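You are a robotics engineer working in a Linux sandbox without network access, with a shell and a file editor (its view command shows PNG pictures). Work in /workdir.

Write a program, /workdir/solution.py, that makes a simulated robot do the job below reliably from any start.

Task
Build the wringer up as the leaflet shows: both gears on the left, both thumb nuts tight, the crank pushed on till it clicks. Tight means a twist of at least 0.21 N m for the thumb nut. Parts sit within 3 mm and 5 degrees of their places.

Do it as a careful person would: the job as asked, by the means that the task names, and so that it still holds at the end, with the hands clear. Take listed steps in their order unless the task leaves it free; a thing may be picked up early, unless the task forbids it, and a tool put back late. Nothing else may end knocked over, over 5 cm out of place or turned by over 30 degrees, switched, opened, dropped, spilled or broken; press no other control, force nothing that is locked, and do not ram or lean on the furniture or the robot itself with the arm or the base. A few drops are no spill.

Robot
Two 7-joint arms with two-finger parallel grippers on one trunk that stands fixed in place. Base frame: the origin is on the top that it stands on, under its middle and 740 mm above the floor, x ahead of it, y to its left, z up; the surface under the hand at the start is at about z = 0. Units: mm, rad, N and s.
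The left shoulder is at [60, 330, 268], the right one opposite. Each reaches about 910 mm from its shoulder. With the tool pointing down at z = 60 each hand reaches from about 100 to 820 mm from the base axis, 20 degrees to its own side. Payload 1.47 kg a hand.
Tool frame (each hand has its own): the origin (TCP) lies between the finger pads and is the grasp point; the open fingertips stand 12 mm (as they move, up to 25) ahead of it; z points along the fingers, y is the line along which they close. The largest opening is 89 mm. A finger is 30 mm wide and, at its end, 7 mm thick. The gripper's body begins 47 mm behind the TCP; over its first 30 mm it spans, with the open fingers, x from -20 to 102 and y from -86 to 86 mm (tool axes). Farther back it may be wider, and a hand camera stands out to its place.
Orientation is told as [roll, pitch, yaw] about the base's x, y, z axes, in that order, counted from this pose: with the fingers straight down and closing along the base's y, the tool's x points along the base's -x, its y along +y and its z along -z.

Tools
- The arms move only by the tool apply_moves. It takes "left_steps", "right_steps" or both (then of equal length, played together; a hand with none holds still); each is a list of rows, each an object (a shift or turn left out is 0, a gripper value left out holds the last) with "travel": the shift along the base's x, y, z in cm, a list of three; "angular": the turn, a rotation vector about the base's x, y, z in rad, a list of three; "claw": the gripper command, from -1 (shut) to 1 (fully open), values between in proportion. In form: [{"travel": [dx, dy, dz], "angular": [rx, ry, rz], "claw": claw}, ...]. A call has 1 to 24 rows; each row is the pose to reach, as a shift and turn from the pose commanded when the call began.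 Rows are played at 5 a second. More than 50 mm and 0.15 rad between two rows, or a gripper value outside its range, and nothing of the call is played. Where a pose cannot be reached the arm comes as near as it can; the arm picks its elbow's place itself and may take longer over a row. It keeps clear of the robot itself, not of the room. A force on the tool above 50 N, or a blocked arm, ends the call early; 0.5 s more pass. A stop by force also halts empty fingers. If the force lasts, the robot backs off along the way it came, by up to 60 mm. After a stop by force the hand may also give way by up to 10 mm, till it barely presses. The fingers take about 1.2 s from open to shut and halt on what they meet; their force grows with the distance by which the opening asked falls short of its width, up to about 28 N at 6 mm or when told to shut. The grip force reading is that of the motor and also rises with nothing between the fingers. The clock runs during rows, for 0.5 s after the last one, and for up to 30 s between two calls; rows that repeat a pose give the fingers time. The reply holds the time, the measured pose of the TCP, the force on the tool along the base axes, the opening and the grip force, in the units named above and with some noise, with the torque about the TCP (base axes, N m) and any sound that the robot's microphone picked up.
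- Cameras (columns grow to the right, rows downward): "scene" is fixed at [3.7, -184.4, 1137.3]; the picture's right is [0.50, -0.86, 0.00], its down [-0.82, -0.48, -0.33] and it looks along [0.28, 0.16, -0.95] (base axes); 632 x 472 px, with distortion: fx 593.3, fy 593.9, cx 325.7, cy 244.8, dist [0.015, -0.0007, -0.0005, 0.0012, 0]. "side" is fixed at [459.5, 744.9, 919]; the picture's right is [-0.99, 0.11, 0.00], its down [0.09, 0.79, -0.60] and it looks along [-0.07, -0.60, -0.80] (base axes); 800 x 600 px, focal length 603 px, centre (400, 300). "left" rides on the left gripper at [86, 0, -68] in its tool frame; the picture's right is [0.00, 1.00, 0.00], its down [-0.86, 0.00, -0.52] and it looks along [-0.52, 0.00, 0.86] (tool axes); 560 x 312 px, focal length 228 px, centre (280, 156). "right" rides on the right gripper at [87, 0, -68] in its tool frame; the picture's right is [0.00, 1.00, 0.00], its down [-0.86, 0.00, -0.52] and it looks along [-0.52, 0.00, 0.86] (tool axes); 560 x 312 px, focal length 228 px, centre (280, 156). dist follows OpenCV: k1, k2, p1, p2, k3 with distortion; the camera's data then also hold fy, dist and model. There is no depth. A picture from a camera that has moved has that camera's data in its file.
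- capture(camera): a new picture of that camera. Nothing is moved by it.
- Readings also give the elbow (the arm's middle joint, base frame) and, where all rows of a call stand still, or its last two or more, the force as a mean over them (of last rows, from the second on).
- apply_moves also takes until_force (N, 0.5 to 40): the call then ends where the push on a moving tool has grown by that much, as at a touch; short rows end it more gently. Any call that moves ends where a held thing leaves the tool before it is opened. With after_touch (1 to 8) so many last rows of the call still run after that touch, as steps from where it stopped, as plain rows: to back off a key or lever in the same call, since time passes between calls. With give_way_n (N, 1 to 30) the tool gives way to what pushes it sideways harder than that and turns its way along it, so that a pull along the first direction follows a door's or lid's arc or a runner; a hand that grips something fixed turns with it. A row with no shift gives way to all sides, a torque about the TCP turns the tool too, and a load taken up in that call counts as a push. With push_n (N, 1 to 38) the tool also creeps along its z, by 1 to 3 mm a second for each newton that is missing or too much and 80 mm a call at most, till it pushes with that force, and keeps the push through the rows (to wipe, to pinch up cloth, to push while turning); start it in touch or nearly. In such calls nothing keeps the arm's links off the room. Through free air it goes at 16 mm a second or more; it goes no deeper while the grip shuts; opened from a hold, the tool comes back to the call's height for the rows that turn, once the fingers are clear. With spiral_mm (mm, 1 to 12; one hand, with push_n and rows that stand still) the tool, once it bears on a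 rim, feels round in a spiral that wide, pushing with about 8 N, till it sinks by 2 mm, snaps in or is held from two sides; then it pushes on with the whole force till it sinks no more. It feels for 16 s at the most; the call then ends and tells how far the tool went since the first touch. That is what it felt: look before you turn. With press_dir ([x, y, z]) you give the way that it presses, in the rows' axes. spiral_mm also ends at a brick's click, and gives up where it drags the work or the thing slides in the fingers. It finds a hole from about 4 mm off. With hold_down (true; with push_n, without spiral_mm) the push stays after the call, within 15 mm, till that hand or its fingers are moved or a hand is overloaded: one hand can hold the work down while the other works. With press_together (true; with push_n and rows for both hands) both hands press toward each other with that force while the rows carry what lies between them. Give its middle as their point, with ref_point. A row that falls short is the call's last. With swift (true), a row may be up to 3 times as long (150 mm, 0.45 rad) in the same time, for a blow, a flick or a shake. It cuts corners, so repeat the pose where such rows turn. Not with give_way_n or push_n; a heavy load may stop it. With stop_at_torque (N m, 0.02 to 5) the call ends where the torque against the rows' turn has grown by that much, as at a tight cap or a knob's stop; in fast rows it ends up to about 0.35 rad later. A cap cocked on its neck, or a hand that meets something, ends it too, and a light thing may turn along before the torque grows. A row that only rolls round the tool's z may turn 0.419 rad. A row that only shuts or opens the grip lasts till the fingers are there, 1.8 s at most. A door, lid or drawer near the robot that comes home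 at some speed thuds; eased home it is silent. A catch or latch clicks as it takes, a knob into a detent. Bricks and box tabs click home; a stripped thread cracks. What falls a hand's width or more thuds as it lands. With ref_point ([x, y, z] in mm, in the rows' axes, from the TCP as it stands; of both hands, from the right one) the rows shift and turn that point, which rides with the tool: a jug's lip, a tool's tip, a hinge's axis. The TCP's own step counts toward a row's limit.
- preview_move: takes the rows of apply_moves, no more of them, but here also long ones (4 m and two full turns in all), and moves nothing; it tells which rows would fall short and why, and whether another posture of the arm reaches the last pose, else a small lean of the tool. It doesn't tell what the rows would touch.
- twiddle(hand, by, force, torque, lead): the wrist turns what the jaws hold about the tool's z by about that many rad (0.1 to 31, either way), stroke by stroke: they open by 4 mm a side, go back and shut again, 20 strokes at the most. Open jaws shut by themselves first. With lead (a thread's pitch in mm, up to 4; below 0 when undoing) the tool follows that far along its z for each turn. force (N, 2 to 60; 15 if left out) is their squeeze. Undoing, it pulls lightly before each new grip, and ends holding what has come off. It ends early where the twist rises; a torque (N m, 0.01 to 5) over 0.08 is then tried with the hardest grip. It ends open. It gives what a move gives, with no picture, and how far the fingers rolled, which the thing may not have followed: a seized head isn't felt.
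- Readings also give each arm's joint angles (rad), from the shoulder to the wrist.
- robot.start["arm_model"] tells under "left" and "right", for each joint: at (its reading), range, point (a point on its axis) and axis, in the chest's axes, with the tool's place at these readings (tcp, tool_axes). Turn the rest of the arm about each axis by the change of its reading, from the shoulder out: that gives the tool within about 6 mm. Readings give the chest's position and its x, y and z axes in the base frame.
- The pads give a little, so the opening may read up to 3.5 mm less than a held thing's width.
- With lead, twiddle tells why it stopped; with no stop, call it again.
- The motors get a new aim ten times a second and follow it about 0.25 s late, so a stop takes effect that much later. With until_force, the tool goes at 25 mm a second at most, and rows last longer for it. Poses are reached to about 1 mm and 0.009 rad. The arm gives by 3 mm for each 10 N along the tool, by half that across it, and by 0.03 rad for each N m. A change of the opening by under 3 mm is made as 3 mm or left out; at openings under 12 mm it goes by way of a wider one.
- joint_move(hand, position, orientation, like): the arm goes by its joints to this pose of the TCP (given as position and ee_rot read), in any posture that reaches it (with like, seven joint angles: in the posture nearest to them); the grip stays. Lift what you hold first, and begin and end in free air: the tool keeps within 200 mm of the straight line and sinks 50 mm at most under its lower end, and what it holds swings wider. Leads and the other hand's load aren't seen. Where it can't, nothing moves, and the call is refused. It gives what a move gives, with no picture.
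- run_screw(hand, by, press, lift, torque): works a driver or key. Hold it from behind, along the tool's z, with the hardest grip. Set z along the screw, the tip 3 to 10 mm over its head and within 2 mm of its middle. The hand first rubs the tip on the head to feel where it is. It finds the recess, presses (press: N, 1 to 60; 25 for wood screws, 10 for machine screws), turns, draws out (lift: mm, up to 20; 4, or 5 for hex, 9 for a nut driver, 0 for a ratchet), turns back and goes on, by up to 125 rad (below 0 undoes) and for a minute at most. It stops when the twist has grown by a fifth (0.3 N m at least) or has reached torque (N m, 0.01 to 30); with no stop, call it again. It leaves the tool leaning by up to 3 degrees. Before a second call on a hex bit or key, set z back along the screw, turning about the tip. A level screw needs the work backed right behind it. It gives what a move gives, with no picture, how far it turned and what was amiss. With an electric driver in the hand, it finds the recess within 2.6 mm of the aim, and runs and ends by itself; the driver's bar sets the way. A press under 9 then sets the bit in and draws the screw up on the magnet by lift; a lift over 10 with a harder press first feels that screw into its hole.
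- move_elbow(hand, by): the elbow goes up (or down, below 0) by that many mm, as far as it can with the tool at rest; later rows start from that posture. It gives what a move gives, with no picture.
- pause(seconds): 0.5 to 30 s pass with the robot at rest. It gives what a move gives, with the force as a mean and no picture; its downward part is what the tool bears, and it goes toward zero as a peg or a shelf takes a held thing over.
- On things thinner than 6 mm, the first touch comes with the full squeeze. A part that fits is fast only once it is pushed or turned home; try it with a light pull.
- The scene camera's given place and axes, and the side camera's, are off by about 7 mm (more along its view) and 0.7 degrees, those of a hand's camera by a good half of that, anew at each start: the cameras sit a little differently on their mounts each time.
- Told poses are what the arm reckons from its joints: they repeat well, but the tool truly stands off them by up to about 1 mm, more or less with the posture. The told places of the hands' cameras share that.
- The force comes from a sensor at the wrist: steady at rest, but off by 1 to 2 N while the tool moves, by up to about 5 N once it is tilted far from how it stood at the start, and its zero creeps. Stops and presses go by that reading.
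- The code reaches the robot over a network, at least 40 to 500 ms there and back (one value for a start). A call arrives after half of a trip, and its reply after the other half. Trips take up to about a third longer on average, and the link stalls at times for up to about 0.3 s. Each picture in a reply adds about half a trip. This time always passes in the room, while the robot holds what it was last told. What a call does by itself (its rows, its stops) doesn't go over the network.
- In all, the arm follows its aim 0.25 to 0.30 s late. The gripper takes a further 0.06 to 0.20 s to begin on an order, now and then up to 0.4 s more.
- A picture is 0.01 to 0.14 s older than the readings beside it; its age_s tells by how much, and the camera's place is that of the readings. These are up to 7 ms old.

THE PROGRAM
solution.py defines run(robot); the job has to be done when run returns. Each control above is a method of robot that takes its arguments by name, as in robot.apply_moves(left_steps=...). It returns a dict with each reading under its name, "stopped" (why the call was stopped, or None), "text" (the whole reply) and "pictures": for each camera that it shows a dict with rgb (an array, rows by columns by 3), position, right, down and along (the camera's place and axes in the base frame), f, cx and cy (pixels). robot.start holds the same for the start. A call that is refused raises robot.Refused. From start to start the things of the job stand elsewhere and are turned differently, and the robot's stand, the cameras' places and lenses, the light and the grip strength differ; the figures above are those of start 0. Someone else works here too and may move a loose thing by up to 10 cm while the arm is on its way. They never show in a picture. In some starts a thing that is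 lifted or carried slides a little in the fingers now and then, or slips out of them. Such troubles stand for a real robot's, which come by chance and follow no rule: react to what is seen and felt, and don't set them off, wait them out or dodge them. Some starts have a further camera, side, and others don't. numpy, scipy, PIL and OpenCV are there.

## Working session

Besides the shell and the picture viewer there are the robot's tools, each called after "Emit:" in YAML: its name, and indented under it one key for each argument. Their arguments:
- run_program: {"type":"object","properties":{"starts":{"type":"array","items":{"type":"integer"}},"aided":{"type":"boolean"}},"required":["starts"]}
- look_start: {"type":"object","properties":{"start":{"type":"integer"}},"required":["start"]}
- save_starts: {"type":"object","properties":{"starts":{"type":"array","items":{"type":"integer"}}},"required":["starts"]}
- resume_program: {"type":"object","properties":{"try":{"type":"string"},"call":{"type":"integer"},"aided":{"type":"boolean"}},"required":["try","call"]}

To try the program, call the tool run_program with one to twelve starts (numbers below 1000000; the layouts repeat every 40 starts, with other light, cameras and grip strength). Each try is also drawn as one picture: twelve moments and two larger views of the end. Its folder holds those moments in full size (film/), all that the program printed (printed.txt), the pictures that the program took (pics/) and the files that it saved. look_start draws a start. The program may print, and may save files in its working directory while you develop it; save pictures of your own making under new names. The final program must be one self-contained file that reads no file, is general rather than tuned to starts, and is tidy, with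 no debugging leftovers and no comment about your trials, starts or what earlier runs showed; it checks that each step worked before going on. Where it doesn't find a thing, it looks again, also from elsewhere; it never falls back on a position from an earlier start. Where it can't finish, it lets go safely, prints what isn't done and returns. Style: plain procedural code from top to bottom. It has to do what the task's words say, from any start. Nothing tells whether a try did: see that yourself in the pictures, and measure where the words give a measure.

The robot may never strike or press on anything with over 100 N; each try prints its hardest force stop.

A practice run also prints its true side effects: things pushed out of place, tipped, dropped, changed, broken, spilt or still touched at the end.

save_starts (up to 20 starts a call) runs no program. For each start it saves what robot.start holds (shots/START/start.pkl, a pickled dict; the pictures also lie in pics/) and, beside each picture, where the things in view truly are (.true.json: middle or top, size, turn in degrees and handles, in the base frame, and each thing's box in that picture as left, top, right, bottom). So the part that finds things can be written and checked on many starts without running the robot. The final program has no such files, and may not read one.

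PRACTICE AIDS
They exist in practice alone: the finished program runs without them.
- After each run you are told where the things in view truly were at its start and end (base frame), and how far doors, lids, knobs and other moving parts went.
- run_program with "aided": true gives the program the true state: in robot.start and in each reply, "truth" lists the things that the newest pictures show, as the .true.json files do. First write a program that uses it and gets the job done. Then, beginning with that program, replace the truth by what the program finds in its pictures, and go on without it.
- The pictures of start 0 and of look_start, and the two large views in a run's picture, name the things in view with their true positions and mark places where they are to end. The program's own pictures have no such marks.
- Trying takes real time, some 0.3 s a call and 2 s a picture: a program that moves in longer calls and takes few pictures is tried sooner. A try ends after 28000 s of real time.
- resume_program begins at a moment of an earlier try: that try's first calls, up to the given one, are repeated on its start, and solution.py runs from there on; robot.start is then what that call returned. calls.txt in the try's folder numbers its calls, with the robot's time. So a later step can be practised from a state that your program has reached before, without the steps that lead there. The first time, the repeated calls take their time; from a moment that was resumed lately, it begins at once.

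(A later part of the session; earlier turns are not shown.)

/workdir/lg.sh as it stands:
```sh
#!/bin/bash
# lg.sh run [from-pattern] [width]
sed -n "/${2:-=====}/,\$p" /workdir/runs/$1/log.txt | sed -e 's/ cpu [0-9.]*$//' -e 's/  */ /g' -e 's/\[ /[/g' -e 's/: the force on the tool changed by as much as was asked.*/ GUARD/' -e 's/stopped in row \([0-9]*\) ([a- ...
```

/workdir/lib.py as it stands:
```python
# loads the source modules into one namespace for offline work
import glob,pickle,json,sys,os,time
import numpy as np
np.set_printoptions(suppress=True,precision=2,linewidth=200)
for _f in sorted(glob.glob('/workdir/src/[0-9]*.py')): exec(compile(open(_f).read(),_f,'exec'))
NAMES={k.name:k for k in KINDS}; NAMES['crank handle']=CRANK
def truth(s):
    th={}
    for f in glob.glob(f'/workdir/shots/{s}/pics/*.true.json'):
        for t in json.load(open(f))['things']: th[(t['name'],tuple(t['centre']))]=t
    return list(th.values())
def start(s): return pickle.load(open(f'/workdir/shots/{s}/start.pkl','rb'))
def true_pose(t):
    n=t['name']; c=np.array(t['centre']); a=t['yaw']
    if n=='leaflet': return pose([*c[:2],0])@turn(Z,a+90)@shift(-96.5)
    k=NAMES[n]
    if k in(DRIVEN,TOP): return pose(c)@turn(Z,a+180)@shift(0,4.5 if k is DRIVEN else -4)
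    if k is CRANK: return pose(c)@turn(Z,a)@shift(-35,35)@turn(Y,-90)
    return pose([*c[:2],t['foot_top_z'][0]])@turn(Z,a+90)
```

Emit:
run_program:
  starts: [120,123,129,131,133,140,147,150,154,158,142,146]

```text
start 120: the program ran to its end; ended at 2406 s after 954 calls; force stops 1, the hardest at 55 N; side effects: none; picture: runs/030_start120/film.png
truly, at the start (base frame, mm): drip pan middle [414.0, -258.0, 10.0], turned -69.0 degrees; bearing fork middle [448.0, -40.0, 25.0], turned 86.0 degrees; bearing fork middle [186.0, -142.0, 25.0], turned -163.0 degrees; driven roller middle [249.0, 361.0, 30.0], turned -180.0 degrees; top roller middle [323.0, 369.0, 30.0], turned -180.0 degrees; pressure block middle [132.0, -26.0, 11.0], turned -48.0 degrees; pressure block middle [412.0, -394.0, 11.0], turned 91.0 degrees; pressure spring middle [221.0, -44.0, 9.0], turned 98.0 degrees; pressure spring middle [269.0, -296.0, 9.0], turned 94.0 degrees; top bar middle [530.0, -285.0, 17.0], turned -90.0 degrees; feed board middle [416.0, 381.0, 16.0], turned -91.0 degrees; feed board middle [482.0, 375.0, 16.0], turned -90.0 degrees; thumb nut middle [130.0, -206.0, 7.0], turned -62.0 degrees; thumb nut middle [171.0, -294.0, 7.0], turned 136.0 degrees; crank handle middle [589.0, 391.0, 12.0], turned -10.0 degrees; leaflet middle [646.0, 88.0, 133.0], turned -90.0 degrees
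truly, at the end (base frame, mm): drip pan middle [340.0, 50.0, 20.0], turned -90.0 degrees; bearing fork middle [341.0, -60.0, 101.0], turned 90.0 degrees; bearing fork middle [340.0, 160.0, 101.0], turned -90.0 degrees; driven roller middle [340.0, 46.0, 88.0], turned -180.0 degrees; top roller middle [340.0, 54.0, 124.0], turned -180.0 degrees; pressure block middle [340.0, -60.0, 141.0], turned -90.0 degrees; pressure block middle [339.0, 160.0, 141.0], turned 90.0 degrees; pressure spring middle [339.0, 159.0, 150.0], turned 157.0 degrees; pressure spring middle [338.0, -61.0, 150.0], turned 158.0 degrees; top bar middle [341.0, 51.0, 166.0], turned -90.0 degrees; feed board middle [398.0, 50.0, 92.0], turned -90.0 degrees; feed board middle [282.0, 50.0, 92.0], turned -90.0 degrees; thumb nut middle [360.0, 160.0, 178.0], turned -35.0 degrees; thumb nut middle [360.0, -60.0, 178.0], turned 153.0 degrees; crank handle middle [342.0, -111.0, 54.0], turned 1.0 degrees; milk hopper middle [445.0, 745.0, 34.0], turned -90.0 degrees
crank: the right arm was stopped on its way: stopped (right hand): the force on the tool passed its limit at 55 N (the readings are from after the stop); the commanded pose is now the measured one

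start 123: the program ran to its end; ended at 2860 s after 1198 calls; force stops 0; side effects: none; picture: runs/030_start123/film.png
truly, at the start (base frame, mm): drip pan middle [373.0, -430.0, 10.0], turned -97.0 degrees; bearing fork middle [69.0, -455.0, 25.0], turned -177.0 degrees; bearing fork middle [231.0, -345.0, 25.0], turned 114.0 degrees; driven roller middle [199.0, 211.0, 30.0], turned -180.0 degrees; top roller middle [273.0, 219.0, 30.0], turned -180.0 degrees; pressure block middle [193.0, -399.0, 11.0], turned -164.0 degrees; pressure block middle [379.0, -267.0, 11.0], turned 169.0 degrees; pressure spring middle [170.0, -109.0, 9.0], turned 48.0 degrees; pressure spring middle [193.0, -267.0, 9.0], turned 90.0 degrees; top bar middle [480.0, -435.0, 17.0], turned -90.0 degrees; feed board middle [347.0, 234.0, 16.0], turned -94.0 degrees; feed board middle [437.0, 256.0, 16.0], turned -86.0 degrees; thumb nut middle [249.0, -408.0, 7.0], turned -163.0 degrees; thumb nut middle [177.0, -464.0, 7.0], turned 97.0 degrees; crank handle middle [575.0, 216.0, 12.0], turned -3.0 degrees; leaflet middle [592.0, -65.0, 133.0], turned -91.0 degrees
truly, at the end (base frame, mm): drip pan middle [291.0, -100.0, 20.0], turned -90.0 degrees; bearing fork middle [290.0, -210.0, 101.0], turned -90.0 degrees; bearing fork middle [290.0, 9.0, 101.0], turned 90.0 degrees; driven roller middle [291.0, -104.0, 88.0], turned -180.0 degrees; top roller middle [291.0, -96.0, 124.0], turned 180.0 degrees; pressure block middle [290.0, -211.0, 141.0], turned -90.0 degrees; pressure block middle [290.0, 9.0, 141.0], turned -90.0 degrees; pressure spring middle [289.0, 9.0, 150.0], turned 112.0 degrees; pressure spring middle [288.0, -210.0, 150.0], turned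 180.0 degrees; top bar middle [290.0, -100.0, 166.0], turned -90.0 degrees; feed board middle [348.0, -99.0, 92.0], turned -90.0 degrees; feed board middle [232.0, -100.0, 92.0], turned -90.0 degrees; thumb nut middle [310.0, 10.0, 178.0], turned -148.0 degrees; thumb nut middle [310.0, -210.0, 177.0], turned 87.0 degrees; crank handle middle [291.0, -261.0, 54.0], turned 10.0 degrees; milk hopper middle [395.0, 595.0, 34.0], turned -90.0 degrees
right pressure block: the left hand does not reach the pressure block
right pressure block: the left hand does not reach the pressure block
crank: the crank is not seen in the fingers
crank: the crank left the right hand
crank: the crank left the right hand

start 129: the program ran to its end; ended at 2963 s after 1241 calls; force stops 0; side effects: none; picture: runs/030_start129/film.png
truly, at the start (base frame, mm): drip pan middle [338.0, -272.0, 10.0], turned -107.0 degrees; bearing fork middle [436.0, 20.0, 25.0], turned 129.0 degrees; bearing fork middle [165.0, 13.0, 25.0], turned 138.0 degrees; driven roller middle [199.0, 411.0, 30.0], turned -180.0 degrees; top roller middle [273.0, 419.0, 30.0], turned -180.0 degrees; pressure block middle [113.0, -91.0, 11.0], turned 151.0 degrees; pressure block middle [28.0, -199.0, 11.0], turned 82.0 degrees; pressure spring middle [381.0, -131.0, 9.0], turned 86.0 degrees; pressure spring middle [585.0, -253.0, 9.0], turned -100.0 degrees; top bar middle [482.0, -243.0, 17.0], turned -91.0 degrees; feed board middle [344.0, 427.0, 16.0], turned -96.0 degrees; feed board middle [443.0, 428.0, 16.0], turned -89.0 degrees; thumb nut middle [255.0, -125.0, 7.0], turned 84.0 degrees; thumb nut middle [197.0, -307.0, 7.0], turned 170.0 degrees; crank handle middle [585.0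, 405.0, 12.0], turned -10.0 degrees; leaflet middle [601.0, 124.0, 133.0], turned -90.0 degrees
truly, at the end (base frame, mm): drip pan middle [291.0, 99.0, 20.0], turned -90.0 degrees; bearing fork middle [290.0, 210.0, 101.0], turned 90.0 degrees; bearing fork middle [290.0, -10.0, 101.0], turned 90.0 degrees; driven roller middle [290.0, 95.0, 88.0], turned 0.0 degrees; top roller middle [290.0, 104.0, 124.0], turned 0.0 degrees; pressure block middle [289.0, 210.0, 141.0], turned -90.0 degrees; pressure block middle [290.0, -10.0, 141.0], turned 90.0 degrees; pressure spring middle [289.0, -10.0, 151.0], turned 85.0 degrees; pressure spring middle [289.0, 209.0, 150.0], turned -102.0 degrees; top bar middle [290.0, 101.0, 166.0], turned -90.0 degrees; feed board middle [348.0, 100.0, 92.0], turned -90.0 degrees; feed board middle [232.0, 100.0, 92.0], turned -90.0 degrees; thumb nut middle [310.0, 210.0, 178.0], turned 108.0 degrees; thumb nut middle [310.0, -10.0, 177.0], turned -143.0 degrees; crank handle middle [290.0, -61.0, 54.0], turned 163.0 degrees; milk hopper middle [395.0, 795.0, 34.0], turned -90.0 degrees
drip pan: the drip pan left the left hand
right pressure block: no clear way for the right arm
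right pressure block: the pressure block does not lie as it was seen
crank: the crank left the left hand
crank: the crank left the left hand
crank: the crank left the right hand
crank: the crank left the left hand
crank: the crank does not lie as it was seen
crank: the crank left the right hand

start 131: the program ran to its end; ended at 2215 s after 859 calls; force stops 0; side effects: none; picture: runs/030_start131/film.png
truly, at the start (base frame, mm): drip pan middle [415.0, -274.0, 10.0], turned -87.0 degrees; bearing fork middle [134.0, -158.0, 25.0], turned 16.0 degrees; bearing fork middle [173.0, -65.0, 25.0], turned -144.0 degrees; driven roller middle [249.0, 361.0, 30.0], turned -180.0 degrees; top roller middle [323.0, 369.0, 30.0], turned -180.0 degrees; pressure block middle [121.0, -227.0, 11.0], turned 9.0 degrees; pressure block middle [350.0, -412.0, 11.0], turned 153.0 degrees; pressure spring middle [442.0, 88.0, 9.0], turned 72.0 degrees; pressure spring middle [128.0, 33.0, 9.0], turned -77.0 degrees; top bar middle [531.0, -292.0, 17.0], turned -97.0 degrees; feed board middle [393.0, 347.0, 16.0], turned -91.0 degrees; feed board middle [486.0, 367.0, 16.0], turned -93.0 degrees; thumb nut middle [284.0, -258.0, 7.0], turned -108.0 degrees; thumb nut middle [269.0, -367.0, 7.0], turned -72.0 degrees; crank handle middle [582.0, 379.0, 12.0], turned 4.0 degrees; leaflet middle [644.0, 101.0, 133.0], turned -87.0 degrees
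truly, at the end (base frame, mm): drip pan middle [340.0, 51.0, 20.0], turned -90.0 degrees; bearing fork middle [340.0, -60.0, 101.0], turned 90.0 degrees; bearing fork middle [340.0, 160.0, 101.0], turned -90.0 degrees; driven roller middle [341.0, 45.0, 88.0], turned -180.0 degrees; top roller middle [340.0, 54.0, 124.0], turned 180.0 degrees; pressure block middle [340.0, -60.0, 141.0], turned 90.0 degrees; pressure block middle [339.0, 160.0, 141.0], turned 90.0 degrees; pressure spring middle [338.0, 159.0, 150.0], turned 105.0 degrees; pressure spring middle [342.0, -61.0, 150.0], turned -137.0 degrees; top bar middle [341.0, 51.0, 166.0], turned -90.0 degrees; feed board middle [281.0, 49.0, 92.0], turned -90.0 degrees; feed board middle [397.0, 51.0, 92.0], turned -90.0 degrees; thumb nut middle [360.0, 160.0, 178.0], turned -85.0 degrees; thumb nut middle [360.0, -60.0, 178.0], turned -85.0 degrees; crank handle middle [342.0, -111.0, 54.0], turned 0.0 degrees; milk hopper middle [445.0, 745.0, 34.0], turned -90.0 degrees

start 133: the program ran to its end; ended at 2318 s after 963 calls; force stops 0; side effects: none; picture: runs/030_start133/film.png
truly, at the start (base frame, mm): drip pan middle [359.0, -241.0, 10.0], turned -91.0 degrees; bearing fork middle [122.0, 35.0, 25.0], turned -61.0 degrees; bearing fork middle [230.0, -240.0, 25.0], turned -41.0 degrees; driven roller middle [199.0, 411.0, 30.0], turned -180.0 degrees; top roller middle [273.0, 419.0, 30.0], turned -180.0 degrees; pressure block middle [191.0, -173.0, 11.0], turned 134.0 degrees; pressure block middle [257.0, -83.0, 11.0], turned -30.0 degrees; pressure spring middle [193.0, 89.0, 9.0], turned -162.0 degrees; pressure spring middle [129.0, -106.0, 9.0], turned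 -89.0 degrees; top bar middle [478.0, -235.0, 17.0], turned -89.0 degrees; feed board middle [343.0, 419.0, 16.0], turned -92.0 degrees; feed board middle [427.0, 424.0, 16.0], turned -88.0 degrees; thumb nut middle [78.0, -208.0, 7.0], turned -127.0 degrees; thumb nut middle [165.0, -368.0, 7.0], turned -162.0 degrees; crank handle middle [618.0, 401.0, 12.0], turned 26.0 degrees; leaflet middle [580.0, 117.0, 133.0], turned -90.0 degrees
truly, at the end (base frame, mm): drip pan middle [290.0, 101.0, 20.0], turned -90.0 degrees; bearing fork middle [289.0, 210.0, 101.0], turned -90.0 degrees; bearing fork middle [290.0, -10.0, 101.0], turned -90.0 degrees; driven roller middle [290.0, 95.0, 88.0], turned 0.0 degrees; top roller middle [290.0, 104.0, 124.0], turned 0.0 degrees; pressure block middle [289.0, 210.0, 141.0], turned -90.0 degrees; pressure block middle [290.0, -10.0, 141.0], turned 90.0 degrees; pressure spring middle [289.0, 210.0, 151.0], turned 139.0 degrees; pressure spring middle [289.0, -10.0, 150.0], turned -25.0 degrees; top bar middle [290.0, 101.0, 166.0], turned -90.0 degrees; feed board middle [347.0, 101.0, 92.0], turned -90.0 degrees; feed board middle [233.0, 100.0, 92.0], turned -90.0 degrees; thumb nut middle [310.0, 210.0, 178.0], turned -62.0 degrees; thumb nut middle [310.0, -10.0, 178.0], turned -177.0 degrees; crank handle middle [290.0, -62.0, 54.0], turned 179.0 degrees; milk hopper middle [395.0, 795.0, 34.0], turned -90.0 degrees
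right thumb nut: the left hand does not reach the thumb nut
right thumb nut: the left hand does not reach the thumb nut
right thumb nut: the left hand does not reach the thumb nut
right thumb nut: the left hand does not reach the thumb nut

start 140: the program ran to its end; ended at 2434 s after 966 calls; force stops 0; side effects: none; picture: runs/030_start140/film.png
truly, at the start (base frame, mm): drip pan middle [376.0, -234.0, 10.0], turned -91.0 degrees; bearing fork middle [258.0, -330.0, 25.0], turned 180.0 degrees; bearing fork middle [157.0, -62.0, 25.0], turned 31.0 degrees; driven roller middle [199.0, 411.0, 30.0], turned -180.0 degrees; top roller middle [273.0, 419.0, 30.0], turned -180.0 degrees; pressure block middle [457.0, 5.0, 11.0], turned -106.0 degrees; pressure block middle [85.0, -224.0, 11.0], turned -89.0 degrees; pressure spring middle [187.0, -12.0, 9.0], turned 99.0 degrees; pressure spring middle [83.0, -32.0, 9.0], turned 116.0 degrees; top bar middle [479.0, -229.0, 17.0], turned -93.0 degrees; feed board middle [347.0, 451.0, 16.0], turned -88.0 degrees; feed board middle [444.0, 463.0, 16.0], turned -85.0 degrees; thumb nut middle [114.0, -177.0, 7.0], turned -51.0 degrees; thumb nut middle [277.0, -162.0, 7.0], turned 87.0 degrees; crank handle middle [595.0, 415.0, 12.0], turned -36.0 degrees; leaflet middle [594.0, 129.0, 133.0], turned -91.0 degrees
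truly, at the end (base frame, mm): drip pan middle [291.0, 101.0, 20.0], turned -90.0 degrees; bearing fork middle [290.0, -10.0, 101.0], turned -90.0 degrees; bearing fork middle [289.0, 210.0, 101.0], turned 90.0 degrees; driven roller middle [290.0, 95.0, 88.0], turned 0.0 degrees; top roller middle [290.0, 104.0, 124.0], turned 0.0 degrees; pressure block middle [289.0, 210.0, 141.0], turned -90.0 degrees; pressure block middle [290.0, -10.0, 141.0], turned -90.0 degrees; pressure spring middle [289.0, 209.0, 151.0], turned 110.0 degrees; pressure spring middle [289.0, -11.0, 150.0], turned 149.0 degrees; top bar middle [290.0, 101.0, 166.0], turned -90.0 degrees; feed board middle [348.0, 99.0, 92.0], turned -90.0 degrees; feed board middle [233.0, 100.0, 92.0], turned -90.0 degrees; thumb nut middle [310.0, -10.0, 178.0], turned -36.0 degrees; thumb nut middle [310.0, 210.0, 178.0], turned 110.0 degrees; crank handle middle [291.0, -62.0, 54.0], turned 13.0 degrees; milk hopper middle [395.0, 795.0, 34.0], turned -90.0 degrees
right thumb nut: the thumb nut does not lie as it was seen
crank: the crank left the right hand

start 147: the program ran to its end; ended at 2526 s after 944 calls; force stops 0; side effects: none; picture: runs/030_start147/film.png
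truly, at the start (base frame, mm): drip pan middle [282.0, -102.0, 10.0], turned -178.0 degrees; bearing fork middle [124.0, 194.0, 25.0], turned 63.0 degrees; bearing fork middle [306.0, -312.0, 25.0], turned -3.0 degrees; driven roller middle [199.0, 411.0, 30.0], turned -180.0 degrees; top roller middle [273.0, 419.0, 30.0], turned -180.0 degrees; pressure block middle [167.0, -295.0, 11.0], turned -152.0 degrees; pressure block middle [190.0, -354.0, 11.0], turned 145.0 degrees; pressure spring middle [184.0, 16.0, 9.0], turned -39.0 degrees; pressure spring middle [69.0, -247.0, 9.0], turned 123.0 degrees; top bar middle [480.0, -235.0, 17.0], turned -90.0 degrees; feed board middle [330.0, 422.0, 14.0], turned -90.0 degrees; feed board middle [442.0, 432.0, 16.0], turned -85.0 degrees; thumb nut middle [352.0, -185.0, 7.0], turned -3.0 degrees; thumb nut middle [263.0, -262.0, 7.0], turned 104.0 degrees; crank handle middle [559.0, 462.0, 12.0], turned -18.0 degrees; leaflet middle [602.0, 157.0, 133.0], turned -91.0 degrees
truly, at the end (base frame, mm): drip pan middle [291.0, 100.0, 20.0], turned -90.0 degrees; bearing fork middle [290.0, 210.0, 101.0], turned 90.0 degrees; bearing fork middle [290.0, -10.0, 101.0], turned 90.0 degrees; driven roller middle [291.0, 95.0, 88.0], turned 0.0 degrees; top roller middle [291.0, 103.0, 124.0], turned 0.0 degrees; pressure block middle [290.0, -10.0, 141.0], turned -90.0 degrees; pressure block middle [289.0, 210.0, 141.0], turned 90.0 degrees; pressure spring middle [289.0, 210.0, 151.0], turned 22.0 degrees; pressure spring middle [289.0, -10.0, 151.0], turned -71.0 degrees; top bar middle [290.0, 101.0, 166.0], turned -90.0 degrees; feed board middle [348.0, 100.0, 92.0], turned -90.0 degrees; feed board middle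 [232.0, 100.0, 92.0], turned -90.0 degrees; thumb nut middle [310.0, 210.0, 178.0], turned 24.0 degrees; thumb nut middle [310.0, -10.0, 178.0], turned 91.0 degrees; crank handle middle [291.0, -61.0, 54.0], turned 1.0 degrees; milk hopper middle [395.0, 795.0, 34.0], turned -90.0 degrees
far feed board: the feed board left the left hand

start 150: the simulator could not run this start; take another

start 154: the program ran to its end; ended at 2558 s after 921 calls; force stops 0; side effects: none; picture: runs/030_start154/film.png
truly, at the start (base frame, mm): drip pan middle [434.0, -217.0, 10.0], turned 93.0 degrees; bearing fork middle [499.0, 19.0, 25.0], turned -132.0 degrees; bearing fork middle [248.0, -292.0, 25.0], turned 117.0 degrees; driven roller middle [249.0, 361.0, 30.0], turned -180.0 degrees; top roller middle [323.0, 369.0, 30.0], turned -180.0 degrees; pressure block middle [332.0, -208.0, 11.0], turned -15.0 degrees; pressure block middle [170.0, -187.0, 11.0], turned 156.0 degrees; pressure spring middle [241.0, -114.0, 9.0], turned -122.0 degrees; pressure spring middle [593.0, -207.0, 9.0], turned -121.0 degrees; top bar middle [530.0, -285.0, 17.0], turned -90.0 degrees; feed board middle [402.0, 378.0, 16.0], turned -91.0 degrees; feed board middle [479.0, 383.0, 16.0], turned -88.0 degrees; thumb nut middle [79.0, -215.0, 7.0], turned -36.0 degrees; thumb nut middle [122.0, -399.0, 7.0], turned -15.0 degrees; crank handle middle [600.0, 405.0, 12.0], turned -17.0 degrees; leaflet middle [640.0, 92.0, 133.0], turned -90.0 degrees
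truly, at the end (base frame, mm): drip pan middle [341.0, 51.0, 20.0], turned 90.0 degrees; bearing fork middle [339.0, 160.0, 101.0], turned -90.0 degrees; bearing fork middle [341.0, -60.0, 101.0], turned 90.0 degrees; driven roller middle [340.0, 45.0, 88.0], turned -180.0 degrees; top roller middle [340.0, 53.0, 124.0], turned -180.0 degrees; pressure block middle [340.0, 160.0, 141.0], turned 90.0 degrees; pressure block middle [340.0, -60.0, 141.0], turned 90.0 degrees; pressure spring middle [338.0, -61.0, 150.0], turned -29.0 degrees; pressure spring middle [342.0, 159.0, 150.0], turned -115.0 degrees; top bar middle [340.0, 51.0, 166.0], turned -90.0 degrees; feed board middle [397.0, 50.0, 92.0], turned -90.0 degrees; feed board middle [281.0, 50.0, 92.0], turned -90.0 degrees; thumb nut middle [360.0, 160.0, 178.0], turned 60.0 degrees; thumb nut middle [360.0, -60.0, 178.0], turned 0.0 degrees; crank handle middle [341.0, -112.0, 54.0], turned 1.0 degrees; milk hopper middle [445.0, 745.0, 34.0], turned -90.0 degrees

start 158: the program ran to its end; ended at 2262 s after 910 calls; force stops 0; side effects: none; picture: runs/030_start158/film.png
truly, at the start (base frame, mm): drip pan middle [424.0, -630.0, 10.0], turned -95.0 degrees; bearing fork middle [211.0, -629.0, 25.0], turned -161.0 degrees; bearing fork middle [63.0, -678.0, 25.0], turned 145.0 degrees; driven roller middle [249.0, -39.0, 30.0], turned -180.0 degrees; top roller middle [323.0, -31.0, 30.0], turned -180.0 degrees; pressure block middle [433.0, -778.0, 11.0], turned 145.0 degrees; pressure block middle [132.0, -718.0, 11.0], turned 128.0 degrees; pressure spring middle [324.0, -527.0, 9.0], turned -48.0 degrees; pressure spring middle [129.0, -413.0, 9.0], turned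 20.0 degrees; top bar middle [530.0, -685.0, 17.0], turned -90.0 degrees; feed board middle [390.0, -32.0, 16.0], turned -85.0 degrees; feed board middle [482.0, -25.0, 16.0], turned -90.0 degrees; thumb nut middle [249.0, -559.0, 7.0], turned 97.0 degrees; thumb nut middle [205.0, -797.0, 7.0], turned 20.0 degrees; crank handle middle [584.0, 19.0, 12.0], turned -9.0 degrees
truly, at the end (base frame, mm): drip pan middle [340.0, -351.0, 20.0], turned -90.0 degrees; bearing fork middle [340.0, -241.0, 101.0], turned -90.0 degrees; bearing fork middle [340.0, -461.0, 101.0], turned -90.0 degrees; driven roller middle [341.0, -355.0, 88.0], turned 180.0 degrees; top roller middle [341.0, -347.0, 124.0], turned 180.0 degrees; pressure block middle [340.0, -241.0, 141.0], turned -90.0 degrees; pressure block middle [340.0, -461.0, 141.0], turned -90.0 degrees; pressure spring middle [339.0, -240.0, 150.0], turned 17.0 degrees; pressure spring middle [339.0, -461.0, 150.0], turned 113.0 degrees; top bar middle [340.0, -350.0, 166.0], turned -90.0 degrees; feed board middle [398.0, -350.0, 92.0], turned -90.0 degrees; feed board middle [283.0, -350.0, 92.0], turned -90.0 degrees; thumb nut middle [360.0, -460.0, 178.0], turned 116.0 degrees; thumb nut middle [360.0, -240.0, 178.0], turned 98.0 degrees; crank handle middle [340.0, -512.0, 54.0], turned 179.0 degrees; cream spout middle [449.0, 521.0, 24.0], turned -20.0 degrees
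solution.py:2219: RuntimeWarning: invalid value encountered in arccos
  _wrap('pick_up', lambda r, m, p, plan: f'{p.kind.name} {plan.hand} sup {p.support:.2f} moved {(p.pose - m)[:3, 3]} width {p.width} cost {plan.cost:.1f} lean {np.degrees(np.arccos(-plan.path[0][2, 2])):.0f}', lambda p, plan: p.pose)

start 142: the program did not end by itself; ended at 287 s after 153 calls; force stops 0; side effects: none; picture: runs/030_start142/film.png
truly, at the start (base frame, mm): drip pan middle [384.0, -268.0, 10.0], turned 83.0 degrees; bearing fork middle [292.0, -145.0, 25.0], turned 76.0 degrees; bearing fork middle [229.0, -171.0, 25.0], turned -120.0 degrees; driven roller middle [199.0, 361.0, 30.0], turned -180.0 degrees; top roller middle [273.0, 369.0, 30.0], turned -180.0 degrees; pressure block middle [145.0, -246.0, 11.0], turned -67.0 degrees; pressure block middle [152.0, -53.0, 11.0], turned 104.0 degrees; pressure spring middle [150.0, 156.0, 9.0], turned -160.0 degrees; pressure spring middle [200.0, -266.0, 9.0], turned 46.0 degrees; top bar middle [480.0, -285.0, 17.0], turned -90.0 degrees; feed board middle [346.0, 370.0, 16.0], turned -96.0 degrees; feed board middle [432.0, 375.0, 16.0], turned -90.0 degrees; thumb nut middle [256.0, -313.0, 7.0], turned 62.0 degrees; thumb nut middle [187.0, -362.0, 7.0], turned -152.0 degrees; crank handle middle [572.0, 369.0, 12.0], turned 15.0 degrees; leaflet middle [571.0, 89.0, 133.0], turned -91.0 degrees
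truly, at the end (base frame, mm): drip pan middle [384.0, -268.0, 10.0], turned 83.0 degrees; bearing fork middle [292.0, -145.0, 25.0], turned 76.0 degrees; bearing fork middle [229.0, -171.0, 25.0], turned -120.0 degrees; driven roller middle [199.0, 361.0, 30.0], turned -180.0 degrees; top roller middle [273.0, 369.0, 30.0], turned -180.0 degrees; pressure block middle [145.0, -246.0, 11.0], turned -67.0 degrees; pressure block middle [152.0, -53.0, 11.0], turned 104.0 degrees; pressure spring middle [150.0, 156.0, 9.0], turned -160.0 degrees; pressure spring middle [200.0, -266.0, 9.0], turned 46.0 degrees; top bar middle [480.0, -285.0, 17.0], turned -90.0 degrees; feed board middle [346.0, 370.0, 16.0], turned -96.0 degrees; feed board middle [432.0, 375.0, 16.0], turned -90.0 degrees; thumb nut middle [256.0, -313.0, 7.0], turned 62.0 degrees; thumb nut middle [187.0, -362.0, 7.0], turned -152.0 degrees; crank handle middle [572.0, 369.0, 12.0], turned 15.0 degrees; float chamber middle [225.0, 725.0, 18.0], turned -90.0 degrees

start 146: the program ran to its end; ended at 2936 s after 1093 calls; force stops 0; side effects: none; picture: runs/030_start146/film.png
truly, at the start (base frame, mm): drip pan middle [200.0, -300.0, 10.0], turned 87.0 degrees; bearing fork middle [494.0, -26.0, 25.0], turned 85.0 degrees; bearing fork middle [193.0, -26.0, 25.0], turned 5.0 degrees; driven roller middle [249.0, 361.0, 30.0], turned -180.0 degrees; top roller middle [323.0, 369.0, 30.0], turned -180.0 degrees; pressure block middle [121.0, -153.0, 11.0], turned 119.0 degrees; pressure block middle [83.0, -81.0, 11.0], turned -57.0 degrees; pressure spring middle [288.0, -95.0, 9.0], turned -167.0 degrees; pressure spring middle [349.0, -176.0, 9.0], turned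 4.0 degrees; top bar middle [527.0, -294.0, 17.0], turned -90.0 degrees; feed board middle [394.0, 368.0, 16.0], turned -83.0 degrees; feed board middle [489.0, 417.0, 16.0], turned -85.0 degrees; thumb nut middle [430.0, -179.0, 7.0], turned -91.0 degrees; thumb nut middle [401.0, -399.0, 7.0], turned 91.0 degrees; crank handle middle [606.0, 373.0, 12.0], turned -36.0 degrees; leaflet middle [644.0, 69.0, 133.0], turned -91.0 degrees
truly, at the end (base frame, mm): drip pan middle [340.0, 49.0, 20.0], turned 90.0 degrees; bearing fork middle [340.0, 160.0, 101.0], turned 90.0 degrees; bearing fork middle [341.0, -60.0, 101.0], turned 90.0 degrees; driven roller middle [341.0, 46.0, 88.0], turned -180.0 degrees; top roller middle [340.0, 54.0, 124.0], turned 0.0 degrees; pressure block middle [339.0, 160.0, 141.0], turned 90.0 degrees; pressure block middle [340.0, -60.0, 141.0], turned -90.0 degrees; pressure spring middle [339.0, -61.0, 151.0], turned -73.0 degrees; pressure spring middle [339.0, 159.0, 151.0], turned 67.0 degrees; top bar middle [340.0, 51.0, 166.0], turned -90.0 degrees; feed board middle [282.0, 51.0, 92.0], turned -90.0 degrees; feed board middle [398.0, 50.0, 92.0], turned -90.0 degrees; thumb nut middle [360.0, 160.0, 178.0], turned -51.0 degrees; thumb nut middle [360.0, -60.0, 178.0], turned 109.0 degrees; crank handle middle [341.0, -111.0, 54.0], turned 179.0 degrees; milk hopper middle [445.0, 745.0, 34.0], turned -90.0 degrees
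right bearing fork: the bearing fork left the right hand
right bearing fork: the bearing fork left the right hand
right bearing fork: no clear way for the left arm
left thumb nut: the thumb nut left the right hand
```

```bash
cd /workdir; ls runs/030_start142 runs/030_start150; cat runs/030_start142/printed.txt | tail; tail -8 runs/030_start142/log.txt | cut -c1-250; tail -5 runs/030_start142/calls.txt | cut -c1-300; for s in 120 123 129 131 133 140 147 154 158 146; do tail -1 runs/030_start$s/log.txt; done; free -m
```

```text
runs/030_start142:
calls.txt
film
film.png
log.txt
pics
printed.txt
solution.py

runs/030_start150:
log.txt
pics
printed.txt
solution.py
[124 233] identify 1 views at [ 285.  -144.5    0. ]: bearing fork 0.72 [ 292.3 -144.5   25.1] up [0. 0. 1.] cpu 0.6
[127 239] identify 2 views at [ 285.  -144.5    0. ]: bearing fork 0.77 [ 292.3 -144.5   25. ] up [0. 0. 1.] cpu 1.5
[131 247] identify 1 views at [ 240.  -179.5    0. ]: bearing fork 0.69 [ 228.4 -171.1   25.3] up [-0. -0.  1.] cpu 0.6
[134 253] identify 2 views at [ 240.  -179.5    0. ]: bearing fork 0.70 [ 228.5 -171.    25.2] up [-0. -0.  1.] cpu 1.5
[137 260] identify 3 views at [ 240.  -179.5    0. ]: bearing fork 0.79 [ 228.1 -171.    25. ] up [-0. -0.  1.] cpu 2.4
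[140 266] identify 1 views at [ 310. -152.    0.]: pressure block 0.32 [ 293.5 -143.9   18. ] up [-1.  0.  0.] cpu 0.6
[143 274] identify 1 views at [ 200. -267.    0.]: pressure spring 0.93 [ 199.8 -265.8    9. ] up [-0. -0.  1.] cpu 0.1
[149 286] identify 1 views at [150.  155.5   0. ]: pressure spring 0.93 [150.5 156.    9. ] up [0. 0. 1.] cpu 2.3
145 279.9 s joint_move
146 282.4 s joint_move
147 285.3 s joint_move
148 286.4 s pause
149 286.6 s capture
[951 2406] END real 3708 cpu 372
[1186 2860] END real 4157 cpu 493
[1241 2963] END real 4325 cpu 560
[859 2215] END real 3464 cpu 324
[963 2317] END real 3804 cpu 428
[966 2434] END real 3686 cpu 372
[944 2526] END real 3680 cpu 339
[917 2558] END real 3924 cpu 448
[909 2262] END real 3304 cpu 260
[1085 2935] END real 4177 cpu 420
               total        used        free      shared  buff/cache   available
Mem:            3984         384        3308          13         540        3600
Swap:              0           0           0
```

```bash
cd /workdir && ./lg.sh 030_start120 "===== crank" 260
```

```text
[751 1968] ===== crank
[751 1968] plan_relay True
[759 1986] examine 0.92 [-0.1 0.1 -0. ]
[764 1995] pick_up crank left sup 0.92 moved [-1.6 -0.9 0. ] width 24.0 cost 0.7 lean 20
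[771 2006] am left [490.3, 197.6, 31.1] [0.1, 0.4, 0.9] 24.0 | row 7 GUARD
[778 2020] identify 1 views at [455.7 215.3 0. ]: crank 0.67 [456. 216.4 12.1] up [1. 0. -0.]
[781 2026] identify 2 views at [455.7 215.3 0. ]: crank 0.73 [456. 215.7 12.1] up [1. -0. 0.]
[785 2040] identify 3 views at [455.7 215.3 0. ]: crank 0.75 [456.3 215.7 12.1] up [1. -0. 0.]
[785 2040] put_down crank at [489.7 197.3 30.8]
[785 2040] plan_relay True
[792 2063] examine 0.85 [0. -0.2 -0. ]
[797 2072] pick_up crank left sup 0.85 moved [-0.1 1.8 -0. ] width 23.6 cost 1.7 lean 20
[803 2084] am left [490.6, 268.8, 56.3] [0.0, -0.6, 2.4] 23.6 | row 7 GUARD
[810 2100] identify 1 views at [455.9 249.9 0. ]: crank 0.60 [456.8 248.9 34.8] up [0. -1. -0.]
[816 2113] identify 2 views at [455.9 249.9 0. ]: crank 0.57 [456.1 248.7 34.7] up [-0. -1. 0.]
[821 2132] identify 3 views at [455.9 249.9 0. ]: crank 0.86 [456. 248.9 34.5] up [0. -1. 0.]
[821 2132] put_down crank at [489.7 268.8 57.6]
[828 2154] examine 0.89 [0.9 -0. -0. ]
[833 2164] pick_up crank right sup 0.89 moved [0.3 -0.2 0. ] width 24.0 cost 2.1 lean 28
[833 2164] route none
[842 2180] joint_move right [379.1, -69.2, 214.7] [0.1, -1.2, 2.8] 24.0 | stopped (right hand): the force on the tool passed its limit at 55 N (the readings are from after the stop); the commanded pose is now the measured one
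[842 2181] PRINT crank: the right arm was stopped on its way: stopped (right hand): the force on the tool passed its limit at 55 N (the readings are from after the stop); the commanded pose is now the measured one
[852 2196] am right [411.8, 250.3, 34.1] [0.3, -1.3, 0.1] 24.0 | row 6 GUARD
[860 2214] identify 1 views at [456.3 249.7 0. ]: crank 0.49 [455.8 250.3 34.8] up [-0. -1. -0.]
[863 2221] identify 2 views at [456.3 249.7 0. ]: crank 0.77 [456.2 249.8 34.6] up [0. -1. 0.]
[863 2221] put_down crank at [411.7 249.6 33.5]
[863 2221] ===== crank
[872 2248] examine 0.88 [0.5 -0.2 -0. ]
[877 2258] pick_up crank right sup 0.88 moved [0.3 0.1 -0. ] width 24.0 cost 1.1 lean 28
[877 2258] route none
[877 2258] route none
[892 2289] post_watcher ['left', 'right'] cam [-375. -384. 168.]
[895 2291] mg 2 sup 0.85 change [-0.9 -0.1 0.3 1.2 -0. -0.6] at [-0.9 -193.4 88.6 1.2 -0.1 -0.6] 
[900 2298] mg 2 sup 0.83 change [-0.1 0. -0.2 0.3 0.2 0.3] at [0.8 -150.7 87.7 0.3 0.2 0.1] 
[902 2302] insert at [-0.1 -130.8 87.9 -0.1 0.1 0.2] F [-0.2, -0.9, -1.4]
[907 2309] mg 2 sup 0.65 change [0.1 -6.7 0.6 1.1 -0.1 0.7] at [1.3 -126.3 87.9 0.1 0.2 0.4] 
[912 2319] am right [341.6, -125.1, 87.1] [-0.3, -3.3, 0.4] 0.0 | heard: snap / row 20 GUARD
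[925 2348] crank_offset [-0.4 -0.6]
[929 2353] inspect [1.1 -0.4 0.3 -0.3 -0.6 0. ] sup 0.82 
[939 2378] TILTS end left []
[948 2396] TILTS end right []
[951 2406] END real 3708
```

```bash
cd /workdir && ./lg.sh 030_start129 "===== crank" 220
```

```text
[807 1960] ===== crank
[807 1960] plan_relay True
[815 1976] examine 0.91 [-0. 0.3 -0. ]
[819 1982] am left [617.3, 382.2, 50.5] [-0.5, 0.0, 2.4] 0.0 | row 3: the held thing left the tool; the commanded pose is now the measured one
[819 1984] PRINT crank: the crank left the left hand
[819 1984] ===== crank
[820 1984] joint_move left [621.8, 384.2, 66.5] [2.4, -1.1, 2.8] 0.0 | stopped (left hand): the held thing left the tool; the commanded pose is now the measured one
[828 2000] identify 1 views at [590. 422.2 0. ]: crank 0.75 [587.5 400.8 12.1] up [1. -0. -0.]
[831 2009] identify 2 views at [590. 422.2 0. ]: crank 0.76 [587.6 400.9 12.1] up [1. -0. 0.]
[831 2009] find_again crank
[831 2009] plan_relay True
[838 2029] examine 0.91 [-0. 0.1 -0. ]
[843 2038] pick_up crank left sup 0.91 moved [-0.5 -0.2 -0. ] width 24.1 cost 0.7 lean 20
[848 2043] joint_move left [425.5, 274.4, 140.3] [-0.6, 0.5, 0.0] 0.0 | heard: thud / stopped (left hand): the held thing left the tool; the commanded pose is now the measured one
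[848 2045] PRINT crank: the crank left the left hand
[848 2045] ===== crank
[855 2056] identify 1 views at [472.5 284.7 0. ]: crank 0.50 [450.7 297.1 12.1] up [-1. -0. -0.]
[858 2062] identify 2 views at [472.5 284.7 0. ]: crank 0.78 [491.6 274.1 12.1] up [-1. -0. 0.]
[858 2062] find_again crank
[858 2062] plan_relay False
[858 2062] plan_rescue False
[865 2084] examine 0.83 [-0.4 0.4 -0. ]
[868 2088] am left [477.5, 269.2, 43.6] [-1.9, 0.4, 6.2] 0.0 | row 6 GUARD
[873 2098] drag True crank from [491.6 274.1 12.1] to [456.9 294.1 12.1]
[881 2116] identify 1 views at [437.5 304.7 0. ]: crank 0.61 [440.7 302.9 34.8] up [-0. -1. -0.]
[886 2127] identify 2 views at [437.5 304.7 0. ]: crank 0.55 [420.1 312.1 12.1] up [-1. -0. 0.]
[889 2137] identify 3 views at [437.5 304.7 0. ]: crank 0.82 [461.6 293.7 12.1] up [-1. 0. -0.]
[889 2137] find_again crank
[889 2137] plan_relay True
[898 2172] examine 0.87 [0.1 -0. -0. ]
[903 2182] pick_up crank right sup 0.87 moved [0. -0.3 -0. ] width 23.5 cost 0.3 lean 0
[907 2192] am right [365.0, 299.6, 27.2] [0.3, 0.3, 0.6] 23.5 | row 6 GUARD
[914 2205] identify 1 views at [385.1 264.7 0. ]: crank 0.96 [384.6 263.4 12.2] up [-1. -0. -0.]
[919 2217] identify 2 views at [385.1 264.7 0. ]: crank 0.94 [384.8 264.5 12.2] up [-1. -0. 0.]
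[919 2217] put_down crank at [364.8 299.5 26.9]
[919 2217] plan_relay True
[920 2225] route none
[920 2225] route none
[920 2225] route none
[928 2247] examine 0.89 [0.4 0.2 -0. ]
[933 2257] pick_up crank right sup 0.89 moved [0.9 -1.4 -0. ] width 23.5 cost 0.9 lean 20
[940 2270] am right [455.4, 280.7, 56.9] [0.7, -0.5, -0.2] 23.5 | row 7 GUARD
[947 2285] identify 1 views at [420.5 299.7 0. ]: crank 0.78 [420. 298.8 34.8] up [-0. -1. 0.]
[952 2296] identify 2 views at [420.5 299.7 0. ]: crank 0.66 [420.4 299.2 34.8] up [-0. -1. 0.]
[955 2311] identify 3 views at [420.5 299.7 0. ]: crank 0.67 [420.3 299.2 34.5] up [-0. -1. 0.]
[955 2311] put_down crank at [454.7 280.9 57.7]
[964 2339] examine 0.85 [0.4 0.3 0. ]
[969 2349] pick_up crank right sup 0.85 moved [0.2 -0.9 0. ] width 23.5 cost 0.9 lean 19
[969 2349] route none
[969 2349] route none
[981 2368] joint_move right [408.3, 31.1, 153.6] [0.3, 0.6, 0.3] 20.3 | heard: thud
[982 2370] joint_move right [408.4, 31.0, 153.2] [0.3, 0.2, 0.1] 0.0 | stopped (right hand): the held thing left the tool; the commanded pose is now the measured one
[982 2370] PRINT crank: the crank left the right hand
[982 2370] ===== crank
[991 2390] identify 1 views at [407.5 72.2 0. ]: crank 0.67 [393.2 53.9 12.1] up [1. -0. -0.]
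[996 2402] identify 2 views at [407.5 72.2 0. ]: crank 0.68 [393. 53.2 12.1] up [1. -0. 0.]
[1001 2417] identify 3 views at [407.5 72.2 0. ]: crank 0.65 [393.2 53.5 12.1] up [1. -0. 0.]
[1001 2417] find_again crank
[1001 2417] plan_relay True
[1008 2441] examine 0.70 [0.1 0. -0. ]
[1013 2448] am left [413.1, 26.0, 116.6] [-0.3, -0.2, -0.3] 0.0 | row 6: the held thing left the tool; the commanded pose is now the measured one
[1013 2450] PRINT crank: the crank left the left hand
[1013 2450] ===== crank
[1020 2465] identify 1 views at [402.5 69.7 0. ]: crank 0.74 [383.1 62.9 12.3] up [1. -0. -0.]
[1024 2475] identify 2 views at [402.5 69.7 0. ]: crank 0.75 [382.4 62.1 12.4] up [1. -0. 0.]
[1024 2475] find_again crank
[1024 2475] plan_relay True
[1030 2496] am left [397.2, 29.9, 109.8] [-0.2, -0.3, 0.1] 33.6 | row 2 GUARD
[1030 2498] PRINT crank: the crank does not lie as it was seen
[1031 2499] ===== crank
[1038 2512] identify 1 views at [402.5 69.7 0. ]: crank 0.56 [382.8 62.8 12.2] up [1. -0. -0.]
[1042 2521] identify 2 views at [402.5 69.7 0. ]: crank 0.68 [382.4 62.1 12.4] up [1. -0. 0.]
[1046 2535] identify 3 views at [402.5 69.7 0. ]: crank 0.67 [382.8 62.4 12.4] up [1. -0. 0.]
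[1046 2535] find_again crank
[1046 2535] plan_relay True
[1054 2569] examine 0.73 [0.8 0.1 -0. ]
[1059 2579] pick_up crank right sup 0.73 moved [-0.8 -0.4 -0. ] width 24.1 cost 2.2 lean 35
[1063 2586] am right [404.6, -84.8, 32.6] [0.2, 0.3, 0.7] 24.1 | row 7 GUARD
[1070 2604] identify 1 views at [420.4 -50.1 0. ]: crank 0.80 [422.6 -49.8 12.1] up [1. -0. -0.]
[1075 2615] identify 2 views at [420.4 -50.1 0. ]: crank 0.85 [421.8 -50.4 11.9] up [1. 0. 0.]
[1075 2615] put_down crank at [404.4 -85. 31.4]
[1075 2615] plan_relay True
[1084 2638] examine 0.85 [0.6 0.5 -0. ]
[1089 2647] pick_up crank left sup 0.85 moved [1.3 1.2 -0.1] width 23.5 cost 1.9 lean 20
[1097 2664] am left [381.8, -75.0, 55.9] [-0.8, 0.4, 0.7] 23.5 | row 6 GUARD
[1105 2681] identify 1 views at [419.7 -86.1 0. ]: crank 0.65 [419.4 -87.7 34.9] up [-0. -1. -0.]
[1110 2694] identify 2 views at [419.7 -86.1 0. ]: crank 0.77 [419.2 -86.1 34.8] up [0. -1. 0.]
[1110 2694] put_down crank at [382. -74.3 57.5]
[1118 2714] examine 0.88 [0. -0.1 0.2]
[1123 2723] pick_up crank right sup 0.88 moved [-0.9 -0.4 -0. ] width 23.5 cost 0.7 lean 20
[1124 2723] joint_move right [444.6, -112.5, 143.0] [0.2, 0.1, 1.0] 0.0 | stopped (right hand): the held thing left the tool; the commanded pose is now the measured one
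[1124 2725] PRINT crank: the crank left the right hand
[1124 2725] ===== crank
[1132 2741] identify 1 views at [307.5 -40.3 0. ]: crank 0.80 [317.5 -60.3 12.1] up [1. 0. 0.]
[1135 2747] identify 2 views at [307.5 -40.3 0. ]: crank 0.83 [317.9 -60.3 13.3] up [1. 0.2 -0.1]
[1135 2747] find_again crank
[1135 2747] plan_relay True
[1142 2766] examine 0.83 [-0.1 0.7 -0. ]
[1147 2774] pick_up crank left sup 0.83 moved [0.1 0.1 -0.4] width 24.1 cost 0.6 lean 20
[1154 2790] am left [422.6, -101.4, 53.1] [-1.2, -0.6, -1.1] 23.5 | row 6 GUARD
[1161 2809] identify 1 views at [385.2 -120.1 0. ]: crank 0.64 [384.6 -141.5 34.8] up [0. -1. -0.]
[1167 2824] identify 2 views at [385.2 -120.1 0. ]: crank 0.91 [386.2 -140.8 34.6] up [-0. -1. 0.]
[1167 2824] put_down crank at [422.2 -101.7 53.4]
[1176 2843] examine 0.87 [0.4 -0.1 0.1]
[1181 2852] pick_up crank right sup 0.87 moved [-0.6 -0.1 -0.2] width 23.5 cost 2.0 lean 11
[1192 2876] post_watcher ['left', 'right'] cam [164. 55. 168.]
[1195 2877] mg 2 sup 0.82 change [-0. -1.2 0.9 1.3 -0.6 -0.3] at [0.1 -194.8 88.9 1.4 -0.8 -0.1] 
[1200 2883] mg 2 sup 0.76 change [-0.1 0.2 -0.1 0.1 0.1 -0.1] at [0.3 -150.2 87.6 -0. 0.1 -0.4] 
[1202 2888] insert at [-0.1 -131. 88.4 0. 0. 0.1] F [2.6, -1.9, -0.5]
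[1203 2888] am right [291.5, -49.2, 92.0] [0.9, -2.0, -1.2] 23.5 | heard: snap / row 17 GUARD
[1212 2906] crank_offset [-0.4 0.3]
[1217 2912] inspect [0.2 -0.1 0.1 -0.2 0.4 0. ] sup 0.76 
[1229 2934] TILTS end left []
[1239 2955] TILTS end right []
[1241 2963] END real 4325
```

```bash
cd /workdir && sed -n 830,850p runs/030_start120/calls.txt | cut -c1-300; cat rp.py; ls runs/030_start120 | head -40
```

```text
830 2158.4 s apply_moves
831 2160.4 s apply_moves
832 2162.1 s apply_moves
833 2164.0 s apply_moves
834 2168.4 s joint_move
835 2169.8 s joint_move
836 2171.2 s joint_move
837 2172.6 s joint_move
838 2175.2 s joint_move
839 2176.7 s joint_move
840 2178.2 s joint_move
841 2179.7 s joint_move
842 2181.0 s joint_move
843 2182.5 s joint_move
844 2183.8 s joint_move
845 2185.2 s joint_move
846 2186.5 s joint_move
847 2187.8 s joint_move
848 2189.3 s joint_move
849 2190.7 s joint_move
850 2192.1 s joint_move
# offline replay of a dev run
from lib import *
import zlib,io,__main__
class _U(pickle.Unpickler):
    def persistent_load(s, p): k = (KINDS + [FRAME])[p[1]]; return k if p[0] == 'k' else k.shape
def rv(m): return np.r_[m[:3, 3], np.degrees(Rotation.from_matrix(m[:3, :3]).as_rotvec())]
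def restore(b): world.trail=dict.fromkeys(HANDS,[]); vars(world).update(_U(io.BytesIO(zlib.decompress(b))).load())
def load(run):
    shots,marks=pickle.load(open(f'/workdir/runs/{run}/shots.pkl','rb'))
    return shots,marks
def pic(sh): return {**sh[2],'rgb':cv2.imdecode(sh[2]['rgb'],1)}
def view_of(sh):
    world.reading=sh[3]; v=make_view(sh[1],pic(sh)); v.rgb=pic(sh)['rgb']; v.truth=sh[4]; v.n=sh[0]; return v
def at(shots,marks,name,n):
    "restore the last mark of that name at or before call n; give the first group of views after it"
    m=[m for m in marks if m[0]==name and m[1]<=n][-1]; restore(m[2])
    g=[s for s in shots if s[0]>m[1]]; vs=[g[0]]+[s for s in g[1:2] if s[0]==g[0][0]+1]
    return [view_of(s) for s in vs]
def overlay(v,things,k=3,others=(),box=None,dots=True):
    im=cv2.resize(v.rgb[...,::-1],None,fx=k,fy=k,interpolation=cv2.INTER_CUBIC); allp=[]
    for i,t in enumerate(things):
        e=visible_edges(v,t,[o for o in (*things,*others) if o is not t])
        if i==0: allp=e.pixels
        if dots:
          for p,c in zip(e.pixels,e.contour):
            cv2.circle(im,tuple(np.round((p+.5)*k*4-2).astype(int)),4,[(255,0,255) if c else (255,255,0),(0,255,255)][min(i,1)],-1,shift=2)
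    if box and len(allp):
        c=(allp.min(0)+allp.max(0))/2*k; x0=int(np.clip(c[0]-box[0]/2,0,im.shape[1]-box[0])); y0=int(np.clip(c[1]-box[1]/2,0,im.shape[0]-box[1])); im=im[y0:y0+box[1],x0:x0+box[0]]
    elif box: im=cv2.resize(im,box)
    return im
def mosaic(ims,cols,name='v/a.png',k=1):
    ims=[cv2.resize(i,None,fx=k,fy=k,interpolation=cv2.INTER_AREA if k<1 else cv2.INTER_CUBIC) if k!=1 else i for i in ims]
    while len(ims)%cols: ims.append(0*ims[0])
    cv2.imwrite(name,np.vstack([np.hstack(ims[i:i+cols]) for i in range(0,len(ims),cols)]))
def held(): return next(p for p in world.load.values() if p)
def tr(v,name): return [(t['centre'],t['yaw'],t.get('tilt')) for t in v.truth or [] if t['name']==name]
calls.txt
ck_00_138.bin
ck_01_183.bin
ck_02_223.bin
ck_03_258.bin
ck_04_298.bin
ck_05_337.bin
ck_06_378.bin
ck_07_420.bin
ck_08_465.bin
ck_09_503.bin
ck_10_541.bin
ck_11_595.bin
ck_12_670.bin
ck_13_712.bin
ck_14_751.bin
ck_14_863.bin
film
film.png
log.txt
pics
printed.txt
shots.pkl
solution.py
```

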